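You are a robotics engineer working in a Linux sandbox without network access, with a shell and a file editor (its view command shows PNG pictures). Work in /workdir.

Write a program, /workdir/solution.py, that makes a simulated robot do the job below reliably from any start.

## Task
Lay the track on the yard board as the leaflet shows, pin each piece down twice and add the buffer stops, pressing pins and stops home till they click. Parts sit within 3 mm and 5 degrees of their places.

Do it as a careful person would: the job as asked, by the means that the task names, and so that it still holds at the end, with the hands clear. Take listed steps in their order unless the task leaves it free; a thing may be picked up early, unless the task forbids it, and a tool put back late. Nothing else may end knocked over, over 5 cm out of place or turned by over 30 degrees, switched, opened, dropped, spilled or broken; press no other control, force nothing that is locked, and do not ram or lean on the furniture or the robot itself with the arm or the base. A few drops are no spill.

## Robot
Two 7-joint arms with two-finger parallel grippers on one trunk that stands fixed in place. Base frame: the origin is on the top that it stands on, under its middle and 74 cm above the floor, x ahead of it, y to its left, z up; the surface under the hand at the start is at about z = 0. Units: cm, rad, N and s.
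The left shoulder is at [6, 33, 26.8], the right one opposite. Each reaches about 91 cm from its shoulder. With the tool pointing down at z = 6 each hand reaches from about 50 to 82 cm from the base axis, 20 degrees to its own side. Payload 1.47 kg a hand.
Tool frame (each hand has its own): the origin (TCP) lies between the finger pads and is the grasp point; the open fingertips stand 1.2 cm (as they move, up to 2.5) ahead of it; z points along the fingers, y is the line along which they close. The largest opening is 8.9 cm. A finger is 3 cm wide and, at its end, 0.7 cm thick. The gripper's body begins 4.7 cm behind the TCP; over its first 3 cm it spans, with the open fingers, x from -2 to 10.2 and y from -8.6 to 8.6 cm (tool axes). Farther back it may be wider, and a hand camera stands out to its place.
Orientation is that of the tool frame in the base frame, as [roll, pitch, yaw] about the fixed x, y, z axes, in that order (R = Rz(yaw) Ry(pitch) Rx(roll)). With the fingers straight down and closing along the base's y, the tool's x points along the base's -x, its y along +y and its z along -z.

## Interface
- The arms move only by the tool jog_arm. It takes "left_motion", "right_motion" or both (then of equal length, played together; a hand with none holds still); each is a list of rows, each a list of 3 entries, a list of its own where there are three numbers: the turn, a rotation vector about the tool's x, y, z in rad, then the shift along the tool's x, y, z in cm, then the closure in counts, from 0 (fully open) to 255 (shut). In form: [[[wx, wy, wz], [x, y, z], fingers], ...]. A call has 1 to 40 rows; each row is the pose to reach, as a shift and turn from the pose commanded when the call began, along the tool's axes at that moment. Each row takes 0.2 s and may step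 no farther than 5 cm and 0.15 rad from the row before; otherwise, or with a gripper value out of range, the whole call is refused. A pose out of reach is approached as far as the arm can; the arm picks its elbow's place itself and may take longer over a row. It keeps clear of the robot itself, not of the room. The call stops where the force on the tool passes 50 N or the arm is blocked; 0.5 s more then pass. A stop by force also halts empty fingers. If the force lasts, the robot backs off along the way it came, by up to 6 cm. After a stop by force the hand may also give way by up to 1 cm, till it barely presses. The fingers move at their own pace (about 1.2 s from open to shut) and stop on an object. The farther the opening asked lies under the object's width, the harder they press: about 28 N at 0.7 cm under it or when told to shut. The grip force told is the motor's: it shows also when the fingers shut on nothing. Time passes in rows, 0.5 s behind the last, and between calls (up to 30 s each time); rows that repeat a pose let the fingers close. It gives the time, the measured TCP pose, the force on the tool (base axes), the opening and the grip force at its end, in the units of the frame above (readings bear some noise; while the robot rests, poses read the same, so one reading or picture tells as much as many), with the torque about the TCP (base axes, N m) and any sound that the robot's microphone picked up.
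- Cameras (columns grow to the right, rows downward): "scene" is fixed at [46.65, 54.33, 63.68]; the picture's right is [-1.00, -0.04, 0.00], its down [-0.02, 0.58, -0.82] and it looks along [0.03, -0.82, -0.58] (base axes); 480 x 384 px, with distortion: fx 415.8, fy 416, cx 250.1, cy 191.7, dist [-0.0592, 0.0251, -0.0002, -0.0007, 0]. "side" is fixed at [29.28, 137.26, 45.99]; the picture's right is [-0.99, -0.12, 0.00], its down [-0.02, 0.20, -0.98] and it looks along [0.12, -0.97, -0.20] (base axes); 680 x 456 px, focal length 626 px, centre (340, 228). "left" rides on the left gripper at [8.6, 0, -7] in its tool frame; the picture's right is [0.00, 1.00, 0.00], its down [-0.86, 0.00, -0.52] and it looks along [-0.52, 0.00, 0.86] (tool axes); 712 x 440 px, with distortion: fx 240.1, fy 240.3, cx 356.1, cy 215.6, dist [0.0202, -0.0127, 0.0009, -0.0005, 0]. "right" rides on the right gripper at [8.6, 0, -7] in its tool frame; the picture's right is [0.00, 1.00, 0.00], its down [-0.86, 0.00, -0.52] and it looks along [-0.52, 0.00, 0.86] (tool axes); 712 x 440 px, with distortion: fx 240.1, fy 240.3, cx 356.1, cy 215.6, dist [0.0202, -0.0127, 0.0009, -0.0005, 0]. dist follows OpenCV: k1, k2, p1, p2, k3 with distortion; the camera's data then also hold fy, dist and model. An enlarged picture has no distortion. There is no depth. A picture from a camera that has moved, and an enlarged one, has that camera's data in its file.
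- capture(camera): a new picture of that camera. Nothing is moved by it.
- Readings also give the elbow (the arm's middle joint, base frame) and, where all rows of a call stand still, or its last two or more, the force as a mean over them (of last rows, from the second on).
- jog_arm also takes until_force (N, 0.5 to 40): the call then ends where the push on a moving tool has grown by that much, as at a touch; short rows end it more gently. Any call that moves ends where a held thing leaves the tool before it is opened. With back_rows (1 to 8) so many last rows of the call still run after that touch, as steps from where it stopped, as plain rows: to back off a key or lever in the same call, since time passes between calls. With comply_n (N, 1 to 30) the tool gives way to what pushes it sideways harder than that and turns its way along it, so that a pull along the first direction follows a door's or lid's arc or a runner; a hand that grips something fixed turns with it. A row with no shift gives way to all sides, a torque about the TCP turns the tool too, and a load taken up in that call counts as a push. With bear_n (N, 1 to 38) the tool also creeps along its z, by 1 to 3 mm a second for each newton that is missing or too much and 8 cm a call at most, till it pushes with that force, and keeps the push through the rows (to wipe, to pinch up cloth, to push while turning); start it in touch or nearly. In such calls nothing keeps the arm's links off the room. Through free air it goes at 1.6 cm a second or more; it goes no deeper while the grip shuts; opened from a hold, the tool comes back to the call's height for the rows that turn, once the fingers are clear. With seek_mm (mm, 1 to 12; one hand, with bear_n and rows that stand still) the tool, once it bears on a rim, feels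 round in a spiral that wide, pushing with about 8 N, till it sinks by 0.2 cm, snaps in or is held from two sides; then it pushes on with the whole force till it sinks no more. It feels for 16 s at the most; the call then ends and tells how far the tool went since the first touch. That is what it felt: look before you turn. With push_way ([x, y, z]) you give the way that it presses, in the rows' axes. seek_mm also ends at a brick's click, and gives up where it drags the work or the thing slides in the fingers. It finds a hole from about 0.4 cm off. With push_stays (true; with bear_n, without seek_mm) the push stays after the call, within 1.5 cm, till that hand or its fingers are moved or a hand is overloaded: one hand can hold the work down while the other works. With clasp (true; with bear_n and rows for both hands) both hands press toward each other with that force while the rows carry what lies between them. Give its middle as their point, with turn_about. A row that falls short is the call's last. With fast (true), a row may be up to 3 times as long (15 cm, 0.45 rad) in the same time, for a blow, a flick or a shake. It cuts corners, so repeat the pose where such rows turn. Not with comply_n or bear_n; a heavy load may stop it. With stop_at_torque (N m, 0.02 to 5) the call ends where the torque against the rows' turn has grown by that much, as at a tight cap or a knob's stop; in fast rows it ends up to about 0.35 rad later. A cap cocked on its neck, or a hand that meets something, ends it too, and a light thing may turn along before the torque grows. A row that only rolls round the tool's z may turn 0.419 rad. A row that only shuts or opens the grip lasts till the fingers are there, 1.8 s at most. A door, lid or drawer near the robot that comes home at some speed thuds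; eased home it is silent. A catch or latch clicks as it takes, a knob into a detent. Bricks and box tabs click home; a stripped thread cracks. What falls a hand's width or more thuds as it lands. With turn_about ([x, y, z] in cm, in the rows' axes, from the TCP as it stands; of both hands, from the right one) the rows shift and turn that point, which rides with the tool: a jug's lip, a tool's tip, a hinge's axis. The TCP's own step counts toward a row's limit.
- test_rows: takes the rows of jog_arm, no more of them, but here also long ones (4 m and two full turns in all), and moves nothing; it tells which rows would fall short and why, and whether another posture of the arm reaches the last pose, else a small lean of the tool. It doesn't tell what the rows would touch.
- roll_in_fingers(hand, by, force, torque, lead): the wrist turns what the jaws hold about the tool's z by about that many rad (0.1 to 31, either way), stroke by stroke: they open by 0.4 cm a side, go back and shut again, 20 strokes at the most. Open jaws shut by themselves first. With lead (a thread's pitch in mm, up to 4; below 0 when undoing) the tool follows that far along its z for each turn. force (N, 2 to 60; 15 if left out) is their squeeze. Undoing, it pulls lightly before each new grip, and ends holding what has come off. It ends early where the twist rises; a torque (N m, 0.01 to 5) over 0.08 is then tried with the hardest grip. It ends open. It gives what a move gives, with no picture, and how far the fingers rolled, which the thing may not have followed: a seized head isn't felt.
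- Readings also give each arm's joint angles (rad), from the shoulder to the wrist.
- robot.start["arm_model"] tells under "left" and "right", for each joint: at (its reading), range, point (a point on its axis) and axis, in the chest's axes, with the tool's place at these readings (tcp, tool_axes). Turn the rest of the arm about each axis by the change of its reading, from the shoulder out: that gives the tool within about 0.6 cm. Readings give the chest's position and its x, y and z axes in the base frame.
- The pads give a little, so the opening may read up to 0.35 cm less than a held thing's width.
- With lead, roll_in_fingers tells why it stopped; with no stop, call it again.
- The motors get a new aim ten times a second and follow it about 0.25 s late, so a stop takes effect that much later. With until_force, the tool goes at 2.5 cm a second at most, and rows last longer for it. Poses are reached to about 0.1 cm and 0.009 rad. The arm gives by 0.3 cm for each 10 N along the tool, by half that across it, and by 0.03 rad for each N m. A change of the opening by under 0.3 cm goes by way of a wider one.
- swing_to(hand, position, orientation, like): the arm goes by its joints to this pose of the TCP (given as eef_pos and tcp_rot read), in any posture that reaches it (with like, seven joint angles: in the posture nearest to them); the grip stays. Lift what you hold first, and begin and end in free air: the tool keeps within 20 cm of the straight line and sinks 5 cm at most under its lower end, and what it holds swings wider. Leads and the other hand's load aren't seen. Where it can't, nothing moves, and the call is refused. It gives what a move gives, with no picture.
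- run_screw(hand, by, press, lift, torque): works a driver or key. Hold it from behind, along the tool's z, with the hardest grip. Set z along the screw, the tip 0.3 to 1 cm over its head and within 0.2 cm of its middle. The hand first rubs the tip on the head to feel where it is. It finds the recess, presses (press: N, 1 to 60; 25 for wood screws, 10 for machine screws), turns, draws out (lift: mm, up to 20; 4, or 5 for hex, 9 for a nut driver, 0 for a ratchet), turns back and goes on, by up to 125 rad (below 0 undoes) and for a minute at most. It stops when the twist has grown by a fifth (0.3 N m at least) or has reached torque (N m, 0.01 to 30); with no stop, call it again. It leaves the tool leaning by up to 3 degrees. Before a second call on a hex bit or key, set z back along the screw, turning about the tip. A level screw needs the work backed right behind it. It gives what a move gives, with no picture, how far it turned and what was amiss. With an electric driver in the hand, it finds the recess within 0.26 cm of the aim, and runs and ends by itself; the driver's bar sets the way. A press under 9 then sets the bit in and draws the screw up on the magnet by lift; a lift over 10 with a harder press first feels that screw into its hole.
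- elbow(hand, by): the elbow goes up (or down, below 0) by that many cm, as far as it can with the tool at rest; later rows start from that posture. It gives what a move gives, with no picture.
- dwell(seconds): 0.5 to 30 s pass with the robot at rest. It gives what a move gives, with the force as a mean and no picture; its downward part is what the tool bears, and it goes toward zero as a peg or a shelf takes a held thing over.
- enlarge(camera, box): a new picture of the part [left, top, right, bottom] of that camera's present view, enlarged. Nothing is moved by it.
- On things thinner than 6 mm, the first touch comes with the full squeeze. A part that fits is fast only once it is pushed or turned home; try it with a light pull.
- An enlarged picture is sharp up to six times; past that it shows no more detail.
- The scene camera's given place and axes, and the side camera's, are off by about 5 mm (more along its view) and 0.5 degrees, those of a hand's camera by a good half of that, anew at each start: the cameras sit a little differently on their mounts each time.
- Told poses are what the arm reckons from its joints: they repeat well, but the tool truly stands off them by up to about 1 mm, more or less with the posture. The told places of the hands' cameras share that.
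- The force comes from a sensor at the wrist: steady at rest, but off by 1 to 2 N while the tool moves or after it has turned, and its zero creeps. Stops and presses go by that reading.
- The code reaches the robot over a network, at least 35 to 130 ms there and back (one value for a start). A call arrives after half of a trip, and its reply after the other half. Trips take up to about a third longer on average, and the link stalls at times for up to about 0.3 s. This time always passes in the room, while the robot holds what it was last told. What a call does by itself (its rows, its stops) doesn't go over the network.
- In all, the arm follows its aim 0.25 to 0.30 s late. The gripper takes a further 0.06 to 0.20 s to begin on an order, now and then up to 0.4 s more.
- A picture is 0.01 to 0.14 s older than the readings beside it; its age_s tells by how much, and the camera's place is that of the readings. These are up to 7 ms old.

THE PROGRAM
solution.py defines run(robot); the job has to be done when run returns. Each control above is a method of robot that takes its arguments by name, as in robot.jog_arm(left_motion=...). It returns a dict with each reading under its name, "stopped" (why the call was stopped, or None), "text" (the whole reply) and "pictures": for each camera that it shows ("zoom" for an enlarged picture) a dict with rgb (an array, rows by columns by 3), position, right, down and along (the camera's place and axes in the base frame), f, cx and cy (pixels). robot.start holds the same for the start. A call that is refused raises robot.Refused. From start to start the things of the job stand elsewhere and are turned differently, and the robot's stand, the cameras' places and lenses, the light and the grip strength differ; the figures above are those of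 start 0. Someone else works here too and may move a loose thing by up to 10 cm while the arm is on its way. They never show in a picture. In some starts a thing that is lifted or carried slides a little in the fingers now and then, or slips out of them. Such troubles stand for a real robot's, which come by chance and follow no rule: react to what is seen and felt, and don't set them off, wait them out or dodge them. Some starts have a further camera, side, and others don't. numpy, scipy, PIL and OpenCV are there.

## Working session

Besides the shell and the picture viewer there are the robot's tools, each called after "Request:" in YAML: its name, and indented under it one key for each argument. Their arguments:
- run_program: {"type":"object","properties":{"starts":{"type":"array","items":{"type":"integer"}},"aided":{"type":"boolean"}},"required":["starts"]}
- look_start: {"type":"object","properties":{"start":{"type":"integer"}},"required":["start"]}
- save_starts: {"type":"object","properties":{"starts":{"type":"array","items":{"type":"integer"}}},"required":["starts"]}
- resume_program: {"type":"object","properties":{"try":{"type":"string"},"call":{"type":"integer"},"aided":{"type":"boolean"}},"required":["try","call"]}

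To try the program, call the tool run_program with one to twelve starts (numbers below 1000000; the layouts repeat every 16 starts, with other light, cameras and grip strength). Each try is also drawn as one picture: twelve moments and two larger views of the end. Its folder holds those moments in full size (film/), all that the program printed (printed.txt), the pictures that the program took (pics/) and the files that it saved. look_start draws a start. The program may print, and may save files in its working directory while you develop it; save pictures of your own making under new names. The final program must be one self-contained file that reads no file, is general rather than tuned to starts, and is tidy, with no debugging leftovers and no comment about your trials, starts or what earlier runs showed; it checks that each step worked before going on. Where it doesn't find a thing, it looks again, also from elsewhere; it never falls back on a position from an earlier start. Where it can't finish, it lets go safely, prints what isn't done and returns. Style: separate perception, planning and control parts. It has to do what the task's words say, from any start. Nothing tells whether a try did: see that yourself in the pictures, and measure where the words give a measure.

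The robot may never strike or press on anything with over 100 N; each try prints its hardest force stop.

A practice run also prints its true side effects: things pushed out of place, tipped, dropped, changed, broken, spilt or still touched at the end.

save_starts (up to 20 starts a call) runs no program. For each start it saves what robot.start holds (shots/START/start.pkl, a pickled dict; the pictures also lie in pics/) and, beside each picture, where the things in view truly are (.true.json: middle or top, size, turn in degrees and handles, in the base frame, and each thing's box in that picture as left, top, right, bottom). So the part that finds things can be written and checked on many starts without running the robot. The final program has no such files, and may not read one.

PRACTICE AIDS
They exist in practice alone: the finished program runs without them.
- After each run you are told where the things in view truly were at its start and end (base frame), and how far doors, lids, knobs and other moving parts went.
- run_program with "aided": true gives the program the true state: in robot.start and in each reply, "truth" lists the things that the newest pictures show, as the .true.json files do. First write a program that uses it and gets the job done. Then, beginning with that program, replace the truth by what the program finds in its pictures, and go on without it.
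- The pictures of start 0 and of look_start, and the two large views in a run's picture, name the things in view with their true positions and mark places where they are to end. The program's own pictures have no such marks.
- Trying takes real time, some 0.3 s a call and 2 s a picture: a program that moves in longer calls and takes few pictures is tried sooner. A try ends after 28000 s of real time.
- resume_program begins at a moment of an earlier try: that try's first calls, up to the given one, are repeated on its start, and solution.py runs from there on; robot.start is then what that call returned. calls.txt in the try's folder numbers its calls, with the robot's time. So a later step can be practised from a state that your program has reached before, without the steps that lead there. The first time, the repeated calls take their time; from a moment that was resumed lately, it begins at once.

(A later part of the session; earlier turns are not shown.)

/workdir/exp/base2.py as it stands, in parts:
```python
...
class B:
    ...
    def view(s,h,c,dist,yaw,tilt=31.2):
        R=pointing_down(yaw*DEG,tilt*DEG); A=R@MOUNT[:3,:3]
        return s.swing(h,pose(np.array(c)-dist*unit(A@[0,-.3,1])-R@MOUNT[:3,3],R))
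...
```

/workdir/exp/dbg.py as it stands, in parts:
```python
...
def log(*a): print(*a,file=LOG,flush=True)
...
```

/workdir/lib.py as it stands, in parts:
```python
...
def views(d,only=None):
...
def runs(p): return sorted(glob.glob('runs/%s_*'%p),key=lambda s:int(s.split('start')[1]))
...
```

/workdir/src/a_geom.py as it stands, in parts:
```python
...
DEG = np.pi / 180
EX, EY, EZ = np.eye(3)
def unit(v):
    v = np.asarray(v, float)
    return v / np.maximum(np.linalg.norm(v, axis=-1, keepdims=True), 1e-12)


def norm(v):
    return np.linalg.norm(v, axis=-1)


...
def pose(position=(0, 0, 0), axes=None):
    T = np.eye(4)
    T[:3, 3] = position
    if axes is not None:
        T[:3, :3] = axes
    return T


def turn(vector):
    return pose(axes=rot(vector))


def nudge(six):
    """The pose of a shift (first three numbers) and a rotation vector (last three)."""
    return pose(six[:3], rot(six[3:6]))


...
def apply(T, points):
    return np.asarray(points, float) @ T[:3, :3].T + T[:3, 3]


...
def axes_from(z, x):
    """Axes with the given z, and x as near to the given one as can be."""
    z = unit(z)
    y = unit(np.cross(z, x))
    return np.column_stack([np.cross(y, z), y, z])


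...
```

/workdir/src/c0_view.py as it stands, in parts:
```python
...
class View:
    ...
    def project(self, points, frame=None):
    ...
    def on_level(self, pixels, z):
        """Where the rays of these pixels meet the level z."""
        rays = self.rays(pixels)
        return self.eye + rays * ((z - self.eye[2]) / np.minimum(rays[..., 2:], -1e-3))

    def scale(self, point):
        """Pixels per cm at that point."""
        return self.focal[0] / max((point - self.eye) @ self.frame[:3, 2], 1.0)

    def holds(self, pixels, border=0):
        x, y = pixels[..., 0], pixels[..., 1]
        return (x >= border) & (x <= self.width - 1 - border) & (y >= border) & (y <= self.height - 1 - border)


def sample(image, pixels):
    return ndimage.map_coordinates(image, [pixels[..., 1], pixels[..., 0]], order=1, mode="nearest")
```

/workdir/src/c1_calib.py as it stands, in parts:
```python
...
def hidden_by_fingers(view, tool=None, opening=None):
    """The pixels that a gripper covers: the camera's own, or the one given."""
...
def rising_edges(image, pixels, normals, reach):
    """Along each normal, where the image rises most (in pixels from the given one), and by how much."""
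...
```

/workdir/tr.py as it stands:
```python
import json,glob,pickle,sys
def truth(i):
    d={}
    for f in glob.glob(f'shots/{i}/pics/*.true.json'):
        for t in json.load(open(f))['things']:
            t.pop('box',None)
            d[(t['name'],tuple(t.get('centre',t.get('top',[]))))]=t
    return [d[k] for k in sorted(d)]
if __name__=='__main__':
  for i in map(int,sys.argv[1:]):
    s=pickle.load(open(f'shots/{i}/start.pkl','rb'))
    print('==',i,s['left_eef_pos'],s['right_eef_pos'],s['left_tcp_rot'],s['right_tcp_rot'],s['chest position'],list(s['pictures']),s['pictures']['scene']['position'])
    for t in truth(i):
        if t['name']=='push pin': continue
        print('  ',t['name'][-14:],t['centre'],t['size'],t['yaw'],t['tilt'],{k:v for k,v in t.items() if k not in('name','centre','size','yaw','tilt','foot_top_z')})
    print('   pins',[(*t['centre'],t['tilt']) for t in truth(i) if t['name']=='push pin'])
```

View /workdir/v/a.png

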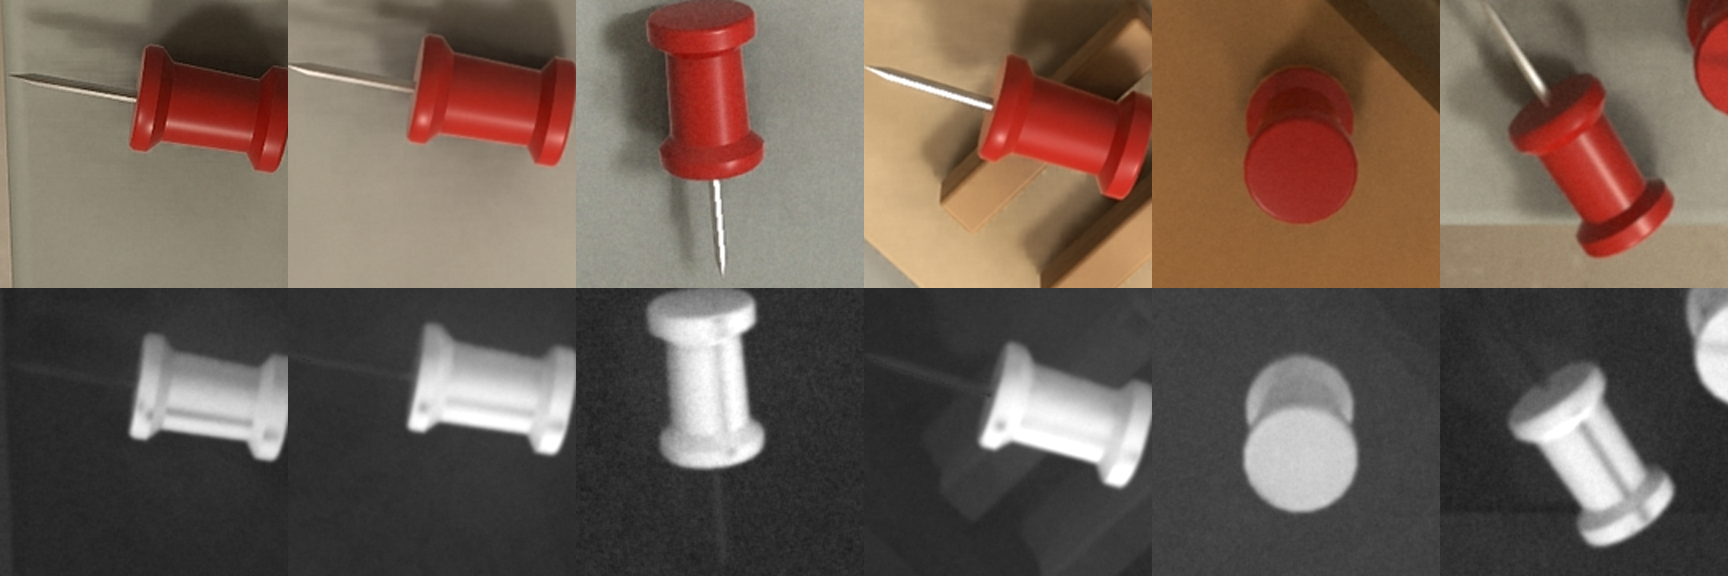

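```bash
cd /workdir; cat >> src/b_parts.py <<'E'
# A pin's frame lies in the middle of its head, z toward the needle. Profiles are (z, radius).
HEAD_HALF, HEAD_RADIUS, NEEDLE_END = 0.85, 0.6, 2.35
HEAD_PROFILES = [[(-0.85, 0.54), (-0.8, 0.6), (-0.55, 0.6), (-0.45, 0.45)], [(-0.7, 0.45), (0.7, 0.45)],
                 [(0.5, 0.45), (0.67, 0.6), (0.8, 0.6), (0.85, 0.54)]]


def turned_solid(profile):
    angles = np.arange(28) * 2 * np.pi / 28
    return np.array([(radius * np.cos(a), radius * np.sin(a), z) for z, radius in profile for a in angles])


HEAD_SOLIDS = [turned_solid(profile) for profile in HEAD_PROFILES]


def pin_pose(centre, axis):
    return pose(centre, axes_from(axis, EZ if abs(unit(axis)[2]) < 0.9 else EX))


E
cat > src/c2_red.py <<'E'
def redness(view):
    return view.rgb @ np.float32([1, -2, 1])


def red_mask(view):
    red, gray = (ndimage.gaussian_filter(image, 0.7) for image in (redness(view), view.gray))
    return ndimage.binary_fill_holes(ndimage.binary_opening(red > 0.42 * gray + 7))


class Outline:
    """The edge of a red patch in a view, less what borders on fingers or the picture's rim."""

    def __init__(self, view, mask, covered=None):
        self.view, self.mask = view, mask
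        self.covered = hidden_by_fingers(view) if covered is None else covered
        contours = cv2.findContours(mask.astype(np.uint8), cv2.RETR_EXTERNAL, cv2.CHAIN_APPROX_NONE)[0]
        pixels = np.vstack(contours)[:, 0].astype(float)
        pixels = pixels[::1 + len(pixels) // 200]
        smooth = cv2.GaussianBlur(mask.astype(np.float32), (0, 0), 2)
        inward = unit(np.stack([sample(slope, pixels) for slope in np.gradient(smooth)[::-1]], axis=-1))
        pixels += inward * rising_edges(redness(view), pixels, inward, 2)[0][:, None]
        near_cover = cv2.dilate(self.covered.astype(np.float32), np.ones((5, 5)))
        self.pixels = pixels[view.holds(pixels, 3) & (sample(near_cover, pixels) == 0)]
        rows, columns = np.nonzero(mask)
        self.area = len(rows)
        self.middle = np.array([columns.mean(), rows.mean()])

    def misfit(self, solids, frame):
        """How far each edge point lies outside the silhouette of these convex solids, in cm."""
        distance = np.full(len(self.pixels), 1e3)
        for solid in solids:
            corners = self.view.project(apply(frame, solid))
            hull = corners[cv2.convexHull(corners.astype(np.float32), returnPoints=False)[:, 0]]
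            normals = unit(np.roll(hull, -1, axis=0) - hull)[:, ::-1] * (1, -1)
            distance = np.minimum(distance, (self.pixels @ normals.T - np.sum(hull * normals, axis=1)).max(axis=1))
        return distance / self.view.scale(frame[:3, 3])

    def noise(self, frame):
        return 0.008 + 0.45 / self.view.scale(frame[:3, 3])

    def overlap(self, solids, frame):
        """The shares of the silhouette that are red and of the patch that lies in the silhouette."""
        shape = silhouette(self.view, solids, frame)
        both = np.sum(shape & self.mask)
        return both / max(np.sum(shape & (self.mask | ~self.covered)), 1), both / self.area


def silhouette(view, solids, frame):
    mask = np.zeros((view.height, view.width), np.uint8)
    for solid in solids:
        corners = view.project(apply(frame, solid))
        corners -= 0.5 * unit(corners - corners.mean(axis=0))
        cv2.fillConvexPoly(mask, cv2.convexHull(np.round(16 * corners).astype(np.int32)), 1, shift=4)
    return mask.astype(bool)


def red_patches(view, level=1.0, covered=None):
    """Outlines of the red patches that are big enough to be a pin's head or a stop's beam near that level."""
    count, labels, stats, middles = cv2.connectedComponentsWithStats(red_mask(view).astype(np.uint8))
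    return [Outline(view, labels == k, covered) for k in range(1, count)
            if stats[k, cv2.CC_STAT_AREA] > max(12, 0.3 * view.scale(view.on_level(middles[k], level)) ** 2)]


def fit_pin(outlines, guess, prior=lambda pin: [], rounds=25):
    """The pin's pose that explains the outlines best, and the cost of that fit."""
    def placed(x):
        return guess @ nudge(np.r_[x, 0])

    def misfit(x):
        pin = placed(x)
        edges = np.concatenate([outline.misfit(HEAD_SOLIDS, pin) / outline.noise(guess) for outline in outlines])
        return np.r_[tempered(edges), prior(pin)]

    fit = least_squares(misfit, np.zeros(5), diff_step=None, max_nfev=rounds, ftol=1e-3, x_scale=0.3)
    return placed(fit.x), fit.cost


def tempered(errors):
    """Errors scaled down so that the far-off ones count little in a sum of squares."""
    return np.sign(errors) * np.sqrt(2 * np.log1p(errors ** 2 / 2))


def needle_contrast(view, pin):
    """How strongly a thin line shows where this pin's needle would be."""
    centre, axis = pin[:3, 3], pin[:3, 2]
    across = unit(np.cross(axis, centre - view.eye))
    lengths, offsets = np.linspace(HEAD_HALF + 0.1, NEEDLE_END - 0.25, 30), np.arange(-10, 11) * 0.02
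    pixels = view.project(centre + lengths[:, None, None] * axis + offsets[:, None] * across)
    strip = np.log(sample(view.gray, pixels) + 15).reshape(5, 6, -1).mean(axis=1)
    left, right = strip[:, 5:-5] - strip[:, :-10], strip[:, 5:-5] - strip[:, 10:]
    ridge = np.where(left * right > 0, np.minimum(np.abs(left), np.abs(right)), 0)
    return float(np.median(ridge, axis=0).max())


def flipped(pin):
    return pin @ turn(np.pi * EX)


E
cat > exp/pf.py <<'E'
from lib import *
import lib,tr
R=[]
for d in runs('008'):
    T=[t for t in tr.truth(int(d.split('start')[1])) if t['name']=='push pin']
    for v in list(views(d).values())[8:]:
        if not(v.focal[0]>1050 and v.opening>8): continue
        t=min(T,key=lambda t:norm(v.project(np.array(t['centre']))-[356,220])); c=np.array(t['centre'])
        O=red_patches(v)
        if not O or t['tilt']!=90: continue
        o=min(O,key=lambda o:norm(o.middle-[356,220])); p=v.on_level(o.middle,c[2]); a=unit(c-p)
        t0=time.time(); P,cost=fit_pin([o],pin_pose(p,a)); Q,c2=fit_pin([o],flipped(P))
        R.append((d[14:],v.n,o,P,c,cost/len(o.pixels),c2/len(o.pixels),needle_contrast(v,P),needle_contrast(v,Q),time.time()-t0))
good=[r for r in R if r[5]<.8][::2]
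def setm(s):
    lib.HEAD_SOLIDS[:]=[turned_solid(p) for p in [[(-s[0],s[1]),(-s[2],s[9]),(-s[3],s[9]),(-s[4],s[5])],[(-.7,s[5]),(.7,s[5])],[(s[6],s[5]),(s[7],s[10]),(s[8],s[10]),(s[0],s[11])]]]
s=np.array([.85,.54,.8,.55,.45,.45,.5,.67,.8,.6,.6,.54]); s0=s.copy(); PP=[r[3] for r in good]
for it in range(4):
    PP=[fit_pin([r[2]],P,lambda p:[(p[2,3]-r[4][2])/.01,p[2,2]/.01])[0] for r,P in zip(good,PP)]
    def f(s): setm(s); return np.r_[tempered(np.concatenate([r[2].misfit(lib.HEAD_SOLIDS,P) for r,P in zip(good,PP)])/.015),(s-s0)/.03]
    r=least_squares(f,s,max_nfev=8); s=r.x; setm(s); print(s,r.cost/len(r.fun))
E=[]
for r in R:
    o=r[2]; P,c1=fit_pin([o],r[3]); Q,c2=fit_pin([o],flipped(P)); n=len(o.pixels)
    e=np.r_[apply(P,[0,0,.75])-r[4],P[2,2]/DEG,c1/n,c2/n,needle_contrast(o.view,P),needle_contrast(o.view,Q),r[-1]]; E.append(e)
    if c2<c1*1.3 or e[6]<e[7]+.03 or c1/n>.6 or abs(e[2])>.3: print(r[:2],e)
E=np.array(E); print(np.percentile(E,[5,25,50,75,95],axis=0))
E
python3 - < exp/pf.py
```

```text
[0.849 0.534 0.803 0.612 0.507 0.428 0.493 0.668 0.823 0.589 0.59  0.533] 0.495070581897216
[0.849 0.532 0.806 0.618 0.507 0.427 0.492 0.671 0.824 0.589 0.589 0.529] 0.4894269414130946
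[0.849 0.531 0.806 0.619 0.507 0.427 0.493 0.672 0.824 0.589 0.589 0.529] 0.49046089778843255
[0.849 0.531 0.806 0.619 0.507 0.427 0.493 0.673 0.824 0.589 0.589 0.528] 0.49098512346626155
('0', 19) [-0.04   0.094 -0.335 -8.848  0.767  0.887  0.561  0.005  0.032]
('0', 25) [-0.012  0.141 -0.18  10.03   0.577  0.496  0.249  0.003  0.037]
('0', 31) [  0.182   0.191  -0.397 -17.42    0.885   0.991   0.389   0.002   0.042]
('0', 33) [-0.055  0.043 -0.06  -1.957  0.705  0.811  0.201  0.     0.03 ]
('0', 35) [-0.005  0.156 -0.073 13.748  0.665  0.585  0.575  0.     0.032]
('0', 37) [-0.028 -0.05   0.276  1.328  0.099  0.096  0.369  0.006  0.022]
('0', 41) [-0.126 -0.033  0.112 -1.216  0.628  0.721  0.252  0.     0.043]
('1', 25) [ 0.063  0.111 -0.333 -2.686  0.925  1.037  0.759  0.004  0.062]
('1', 27) [ 0.014 -0.076  0.133  0.164  0.172  0.197  0.179  0.     0.017]
('1', 29) [ 0.099  0.165 -0.473 -7.121  0.605  0.732  0.776  0.005  0.033]
('1', 35) [ 0.046 -0.016 -0.081  6.459  0.431  0.334  0.528  0.014  0.031]
('1', 37) [ 0.132  0.042 -0.18  -7.563  0.377  0.442  0.723  0.006  0.035]
('1', 39) [-0.101  0.015  0.215  0.366  0.324  0.354  0.175  0.002  0.022]
('1', 41) [-0.061 -0.032  0.137 -1.206  0.164  0.178  0.352  0.003  0.028]
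('2', 19) [ -0.192   0.036  -0.372 -11.539   0.862   0.954   0.969   0.011   0.043]
('2', 21) [-0.008 -0.019 -0.022  0.208  0.544  0.522  0.485  0.     0.043]
('2', 24) [ 0.075 -0.004  0.221 10.35   0.562  0.531  0.262  0.     0.029]
('2', 32) [ 0.054  0.015 -0.026 -7.715  0.4    0.514  0.628  0.     0.029]
('2', 34) [-0.033  0.184 -0.404 -9.307  0.762  0.838  0.542  0.005  0.032]
('2', 36) [ 0.016 -0.111  0.305  2.741  0.192  0.177  0.245  0.     0.022]
('2', 38) [ -0.054   0.148  -0.289 -13.622   0.704   0.797   0.77    0.003   0.027]
('2', 40) [-0.013 -0.002  0.022  4.963  0.336  0.254  0.13   0.     0.036]
('2', 42) [ 0.054  0.018 -0.009 -0.477  0.89   0.993  0.581  0.     0.072]
('3', 20) [ 0.    -0.048  0.073 -5.565  0.391  0.489  0.334  0.     0.043]
('3', 22) [  0.144   0.189  -0.589 -11.044   0.574   0.668   0.325   0.003   0.045]
('3', 30) [ 0.129  0.159 -0.098 12.862  0.769  0.69   0.265  0.004  0.044]
('3', 32) [  0.077   0.014  -0.159 -11.779   0.844   0.941   0.207   0.      0.033]
('3', 34) [ 0.462  0.38  -1.476  9.11   1.628  1.654  0.315  0.     0.032]
('3', 36) [  0.189   0.248  -0.612 -12.371   0.714   0.817   0.255   0.005   0.055]
('3', 38) [  0.214   0.117  -0.443 -18.349   0.909   1.02    0.398   0.008   0.052]
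('3', 40) [-0.038  0.041  0.099  3.556  0.281  0.247  0.092  0.003  0.026]
('4', 26) [ 0.048  0.111 -0.354 -2.316  0.262  0.281  0.334  0.     0.04 ]
('4', 34) [-0.052  0.077  0.003  7.2    0.423  0.329  0.41   0.     0.057]
('4', 36) [ 0.006  0.031  0.059 -0.422  0.446  0.541  0.366  0.006  0.089]
('4', 42) [  0.184  -0.099  -0.362 -10.621   0.55    0.661   0.114   0.005   0.053]
('5', 21) [-0.147  0.055 -0.499 -3.968  0.803  0.938  0.882  0.     0.075]
('5', 30) [-0.009  0.222 -0.418 -9.47   0.515  0.622  0.529  0.002  0.064]
('5', 34) [ 0.013  0.204 -0.323 -6.15   0.571  0.68   0.378  0.004  0.054]
('5', 36) [ 0.069  0.131  0.103 12.606  0.546  0.481  0.41   0.004  0.052]
('5', 38) [-0.13   0.202 -0.386  8.323  0.641  0.568  0.069  0.     0.062]
('5', 40) [ 0.09  -0.042  0.269  5.427  0.374  0.327  0.189  0.     0.056]
('6', 20) [ 0.012  0.193 -0.389 13.583  0.856  0.763  0.375  0.001  0.078]
('6', 26) [-0.069 -0.112  0.048 -0.613  0.495  0.591  0.27   0.001  0.101]
('6', 28) [-0.07  -0.072  0.061  0.627  0.127  0.15   0.271  0.001  0.04 ]
('6', 30) [-0.069  0.041 -0.284 -9.534  0.555  0.662  0.533  0.002  0.055]
('6', 32) [ 0.031 -0.007  0.006 -4.753  0.268  0.335  0.689  0.006  0.056]
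('6', 34) [-0.007 -0.041  0.162  0.501  0.555  0.615  0.309  0.002  0.086]
('6', 38) [-0.039  0.089 -0.25   9.636  0.674  0.591  0.477  0.     0.055]
('6', 40) [ 0.059 -0.046 -0.037 -7.992  0.421  0.523  0.09   0.001  0.036]
('6', 42) [ 0.05  -0.056 -0.019 -0.331  0.709  0.819  0.759  0.003  0.03 ]
('7', 19) [ 0.081  0.053  0.169 -0.171  0.351  0.439  0.231  0.     0.038]
('7', 21) [-0.034  0.048  0.072  8.966  0.608  0.581  0.254  0.     0.036]
('7', 30) [-0.005  0.005 -0.136 -1.91   0.314  0.306  0.553  0.024  0.02 ]
('7', 32) [-0.145 -0.151  0.247 -0.582  0.127  0.134  0.511  0.     0.033]
('7', 34) [0.015 0.061 0.028 7.224 0.607 0.542 0.639 0.006 0.035]
('7', 36) [ 0.015 -0.069  0.015 -6.339  0.368  0.448  0.478  0.003  0.03 ]
('7', 38) [-0.041  0.029  0.163  1.165  0.401  0.38   0.498  0.008  0.05 ]
('7', 42) [-0.054 -0.019  0.154  4.509  0.606  0.552  0.148  0.005  0.042]
('10', 19) [-0.03  -0.023  0.065 -1.05   0.12   0.137  0.211  0.     0.02 ]
('10', 25) [-0.016 -0.067  0.114 -0.633  0.144  0.17   0.288  0.     0.019]
('10', 27) [  0.087   0.277  -0.517 -11.978   0.647   0.746   0.952   0.005   0.041]
('10', 31) [ 0.045  0.009 -0.012  2.561  0.478  0.441  0.539  0.     0.043]
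('10', 33) [-0.049  0.19  -0.329 -9.446  0.543  0.63   0.022  0.     0.039]
('10', 35) [ -0.009   0.339  -0.669 -13.204   0.736   0.837   0.66    0.004   0.039]
('10', 37) [  0.151   0.044  -0.281 -12.382   0.544   0.628   0.391   0.003   0.024]
('10', 41) [ 0.418  0.087 -0.847 -9.972  0.555  0.664  0.486  0.009  0.028]
('13', 20) [ 0.563 -0.129  0.879  6.096  0.422  0.34   0.385  0.     0.029]
('13', 23) [-0.049  0.065 -0.384 -9.421  0.62   0.737  0.321  0.004  0.022]
('13', 31) [-0.065 -0.046  0.114 -0.778  0.144  0.132  0.059  0.003  0.024]
('13', 33) [  0.049   0.128  -0.514 -12.92    0.688   0.774   0.489   0.      0.027]
('13', 35) [-0.116  0.066 -0.231 -7.518  0.367  0.47   0.11   0.     0.018]
('13', 37) [-0.087  0.033 -0.009 -0.621  0.547  0.608  0.282  0.     0.023]
('13', 39) [-0.159  0.048 -0.019  0.904  0.152  0.149  0.599  0.003  0.021]
('13', 41) [-0.047  0.032 -0.076 -0.062  0.617  0.716  0.194  0.004  0.052]
('13', 43) [-0.163  0.099  0.111 -0.972  0.326  0.361  0.153  0.     0.023]
('14', 19) [-0.153  0.169 -0.241  7.441  0.554  0.474  0.692  0.002  0.03 ]
('14', 23) [-0.051  0.008  0.145  3.858  0.265  0.221  0.162  0.007  0.022]
('14', 25) [-0.238  0.061 -0.092 11.939  0.728  0.681  0.866  0.003  0.043]
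('14', 27) [ 0.022 -0.02   0.225  9.76   0.541  0.519  0.515  0.003  0.035]
('14', 34) [-0.005 -0.14   0.206 -0.102  0.115  0.136  0.414  0.003  0.025]
('14', 36) [ 0.015 -0.008  0.027  1.001  0.608  0.568  0.425  0.     0.033]
('14', 40) [-0.008  0.027  0.205 11.931  0.595  0.57   0.236  0.004  0.035]
('14', 42) [ 0.036 -0.032  0.104 -0.226  0.476  0.54   0.322  0.001  0.053]
('15', 19) [ 0.08  -0.051  0.11  -0.769  0.407  0.454  0.43   0.005  0.041]
('15', 21) [-0.062  0.     0.091 -0.323  0.585  0.65   0.767  0.004  0.054]
('15', 27) [-0.002  0.058  0.107  4.78   0.471  0.435  0.613  0.003  0.025]
('15', 29) [  0.138  -0.073  -0.372 -10.445   0.569   0.67    0.015   0.008   0.025]
('15', 33) [0.013 0.095 0.072 4.047 0.247 0.191 0.097 0.004 0.019]
('15', 35) [-0.014  0.005  0.062  5.179  0.301  0.27   0.42   0.     0.024]
('15', 37) [-0.044 -0.006  0.099 -1.023  0.134  0.152  0.334  0.005  0.018]
('15', 41) [0.08  0.066 0.013 6.408 0.674 0.613 0.516 0.    0.033]
[[ -0.147  -0.108  -0.516 -12.381   0.101   0.134   0.092   0.      0.019]
 [ -0.05   -0.033  -0.283  -6.245   0.275   0.314   0.243   0.      0.027]
 [ -0.005   0.026  -0.009  -0.621   0.495   0.519   0.369   0.002   0.035]
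 [  0.049   0.092   0.108   3.707   0.618   0.669   0.528   0.004   0.046]
 [  0.183   0.204   0.239  11.773   0.861   0.953   0.77    0.008   0.071]]
```

```bash
cd /workdir && ls && wc -l src/*.py exp/*.py lib.py tr.py && cat build.sh && cat src/a_geom.py src/b_parts.py src/c0_view.py
```

```text
build.sh
exp
lib.py
mont.py
pics
runs
shots
solution.py
src
start0
tr.py
util.py
v
  127 src/a_geom.py
   68 src/b_parts.py
   62 src/c0_view.py
  136 src/c1_calib.py
   98 src/c2_red.py
   80 src/d0_kin.py
  124 src/d1_plan.py
  147 src/e0_hand.py
   33 exp/ba.py
   36 exp/base.py
   47 exp/base2.py
   42 exp/cal.py
   26 exp/dbg.py
   26 exp/e1.py
   14 exp/e2.py
   18 exp/e3.py
   25 exp/e4.py
   27 exp/pf.py
   38 lib.py
   16 tr.py
 1190 total
cat src/*.py exp/dbg.py "$@" > solution.py; python3 -c "import ast;ast.parse(open('solution.py').read())"; date
"""Lay the yard's track as the leaflet shows, pin it down and add the buffer stops.

Units are cm, rad and N. Poses are 4 x 4 matrices, in the base frame unless a name says otherwise.
The file has five parts: geometry, perception, planning, control and the job itself.
"""
import cv2
import numpy as np
from scipy import ndimage
from scipy.optimize import least_squares
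from scipy.spatial.transform import Rotation

# ======================================================================================
# Geometry
# ======================================================================================

DEG = np.pi / 180
EX, EY, EZ = np.eye(3)


def unit(v):
    v = np.asarray(v, float)
    return v / np.maximum(np.linalg.norm(v, axis=-1, keepdims=True), 1e-12)


def norm(v):
    return np.linalg.norm(v, axis=-1)


def rot(vector):
    return Rotation.from_rotvec(vector).as_matrix()


def rotvec(matrix):
    return Rotation.from_matrix(matrix).as_rotvec()


def pose(position=(0, 0, 0), axes=None):
    T = np.eye(4)
    T[:3, 3] = position
    if axes is not None:
        T[:3, :3] = axes
    return T


def turn(vector):
    return pose(axes=rot(vector))


def nudge(six):
    """The pose of a shift (first three numbers) and a rotation vector (last three)."""
    return pose(six[:3], rot(six[3:6]))


def flat_pose(x, y, z, yaw):
    return pose((x, y, z), rot(yaw * EZ))


def inv(T):
    return pose(-T[:3, :3].T @ T[:3, 3], T[:3, :3].T)


def apply(T, points):
    return np.asarray(points, float) @ T[:3, :3].T + T[:3, 3]


def raised(T, height):
    return pose(height * EZ) @ T


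def backed(T, distance):
    return T @ pose(-distance * EZ)


def heading(angle):
    return np.array([np.cos(angle), np.sin(angle), 0.0])


def bearing(v):
    return float(np.arctan2(v[1], v[0]))


def angle_between(a, b):
    return float(np.arccos(np.clip(unit(a) @ unit(b), -1, 1)))


def axes_from(z, x):
    """Axes with the given z, and x as near to the given one as can be."""
    z = unit(z)
    y = unit(np.cross(z, x))
    return np.column_stack([np.cross(y, z), y, z])


def pointing_down(yaw, tilt=0.0):
    """Tool axes with the camera's side toward yaw and the fingers tilted toward that side."""
    return axes_from(-EZ, heading(yaw)) @ rot(tilt * EY)


def pose_gap(A, B):
    """Distance and angle between two poses."""
    return float(norm(A[:3, 3] - B[:3, 3])), float(norm(rotvec(A[:3, :3].T @ B[:3, :3])))


class Box:
    """A solid block, given by its lowest and highest corner in some frame."""

    def __init__(self, frame, low, high):
        low, high = np.array(low, float), np.array(high, float)
        self.frame = frame @ pose((low + high) / 2)
        self.half = (high - low) / 2

    def distance(self, points):
        """Distance from the surface, below zero inside."""
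        out = np.abs((points - self.frame[:3, 3]) @ self.frame[:3, :3]) - self.half
        return norm(np.maximum(out, 0)) + np.minimum(out.max(axis=-1), 0)


def distance_to(boxes, points):
    nearest = np.full(np.shape(points)[:-1], 1e3)
    for box in boxes:
        nearest = np.minimum(nearest, box.distance(points))
    return nearest


class Trouble(Exception):
    """A step did not work out; the job looks again and has another go."""


# ======================================================================================
# The shapes of the gripper and of the kit
# ======================================================================================

FULL_OPENING = 8.9
TRAVEL_FLOOR = 7.0


def fingertip(opening):
    """How far the fingertips stand ahead of the TCP; the fingers swing on 5.5 cm links."""
    return float(np.sqrt(5.5 ** 2 - (opening / 2 - 0.9) ** 2) - 3.0)


# The board's frame lies on the table under its middle, x toward the buffer stops.
BOARD_TOP = 2.1
BOARD_HALF = np.array([28.5, 8.0])
CURVE_RADIUS, CURVE_ANGLE = 43.8, 22.5 * DEG
PIECE_LENGTH = CURVE_RADIUS * np.sin(CURVE_ANGLE)
ROAD_OFFSET = CURVE_RADIUS * (1 - np.cos(CURVE_ANGLE))
TRACK_START = -26.2
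TRACK_WIDTH, TRACK_HEIGHT, RING_HEIGHT = 3.3, 1.1, 0.8
RING_SHARES = np.array([2.5, 14.5]) / 17
SOCKETS = np.array([[26.2, ROAD_OFFSET, BOARD_TOP], [26.2, -ROAD_OFFSET, BOARD_TOP]])


def road(bend, shares, offset=0.0):
    """Points beside the middle line of a road that starts along x and bends left (1), right (-1) or not."""
    shares = np.asarray(shares, float)
    if not bend:
        return np.stack([PIECE_LENGTH * shares, offset + 0 * shares, 0 * shares], axis=-1)
    angle, radius = CURVE_ANGLE * shares, CURVE_RADIUS - bend * offset
    return np.stack([radius * np.sin(angle), bend * (CURVE_RADIUS - radius * np.cos(angle)), 0 * angle], axis=-1)


# A piece's frame lies on its underside where its roads start; the rings sit on the first road.
ROADS = {"straight": (0,), "curve": (-1,), "point": (0, 1)}


def rings_of(kind):
    return road(ROADS[kind][0], RING_SHARES) + RING_HEIGHT * EZ


LAYOUT = [("point", flat_pose(TRACK_START, -ROAD_OFFSET, BOARD_TOP, 0)),
          ("straight", flat_pose(TRACK_START + PIECE_LENGTH, -ROAD_OFFSET, BOARD_TOP, 0)),
          ("straight", flat_pose(TRACK_START + 2 * PIECE_LENGTH, -ROAD_OFFSET, BOARD_TOP, 0)),
          ("curve", flat_pose(TRACK_START + PIECE_LENGTH, 0, BOARD_TOP, CURVE_ANGLE)),
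          ("straight", flat_pose(TRACK_START + 2 * PIECE_LENGTH, ROAD_OFFSET, BOARD_TOP, 0))]
HOLES = np.vstack([apply(place, rings_of(kind) * (1, 1, 0)) for kind, place in LAYOUT])


# A pin's frame lies in the middle of its head, z toward the needle. Profiles are (z, radius).
HEAD_HALF, HEAD_RADIUS, NEEDLE_END = 0.85, 0.6, 2.35
HEAD_PROFILES = [[(-0.85, 0.54), (-0.8, 0.6), (-0.55, 0.6), (-0.45, 0.45)], [(-0.7, 0.45), (0.7, 0.45)],
                 [(0.5, 0.45), (0.67, 0.6), (0.8, 0.6), (0.85, 0.54)]]


def turned_solid(profile):
    angles = np.arange(28) * 2 * np.pi / 28
    return np.array([(radius * np.cos(a), radius * np.sin(a), z) for z, radius in profile for a in angles])


HEAD_SOLIDS = [turned_solid(profile) for profile in HEAD_PROFILES]


def pin_pose(centre, axis):
    return pose(centre, axes_from(axis, EZ if abs(unit(axis)[2]) < 0.9 else EX))


# ======================================================================================
# Perception
# ======================================================================================

class View:
    """A picture together with its camera."""

    def __init__(self, picture, tool=None, mount=None, opening=None):
        self.rgb = np.asarray(picture["rgb"], np.float32)
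        self.height, self.width = self.rgb.shape[:2]
        axes = np.column_stack([picture["right"], picture["down"], picture["along"]])
        self.frame = pose(picture["position"], Rotation.from_matrix(axes).as_matrix())
        if tool is not None:
            self.frame = tool @ mount
        self.focal = np.array([picture["f"], picture.get("fy", picture["f"])])
        self.centre = np.array([picture["cx"], picture["cy"]]) - 0.5
        self.dist = np.array(picture.get("dist", np.zeros(5)), float)
        self.tool, self.opening = tool, opening
        self.gray = self.rgb.mean(axis=2)

    @property
    def eye(self):
        return self.frame[:3, 3]

    def project(self, points, frame=None):
        local = apply(inv(self.frame if frame is None else frame), points)
        depth = np.maximum(local[..., 2], 1e-3)
        x, y = local[..., 0] / depth, local[..., 1] / depth
        if self.dist.any():
            k1, k2, p1, p2, _ = self.dist
            x, y = np.clip(x, -5, 5), np.clip(y, -5, 5)
            r2 = np.minimum(x * x + y * y, 3.5)
            gain = 1 + k1 * r2 + k2 * r2 * r2
            x, y = (x * gain + 2 * p1 * x * y + p2 * (r2 + 2 * x * x),
                    y * gain + 2 * p2 * x * y + p1 * (r2 + 2 * y * y))
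        return np.stack([x, y], axis=-1) * self.focal + self.centre

    def rays(self, pixels):
        flat = (np.asarray(pixels, float).reshape(-1, 1, 2) - self.centre) / self.focal
        if self.dist.any():
            flat = cv2.undistortPoints(flat, np.eye(3), self.dist)
        rays = unit(np.column_stack([flat[:, 0], np.ones(len(flat))])) @ self.frame[:3, :3].T
        return rays.reshape(np.shape(pixels)[:-1] + (3,))

    def on_level(self, pixels, z):
        """Where the rays of these pixels meet the level z."""
        rays = self.rays(pixels)
        return self.eye + rays * ((z - self.eye[2]) / np.minimum(rays[..., 2:], -1e-3))

    def scale(self, point):
        """Pixels per cm at that point."""
        return self.focal[0] / max((point - self.eye) @ self.frame[:3, 2], 1.0)

    def holds(self, pixels, border=0):
        x, y = pixels[..., 0], pixels[..., 1]
        return (x >= border) & (x <= self.width - 1 - border) & (y >= border) & (y <= self.height - 1 - border)


def sample(image, pixels):
    return ndimage.map_coordinates(image, [pixels[..., 1], pixels[..., 0]], order=1, mode="nearest")
```

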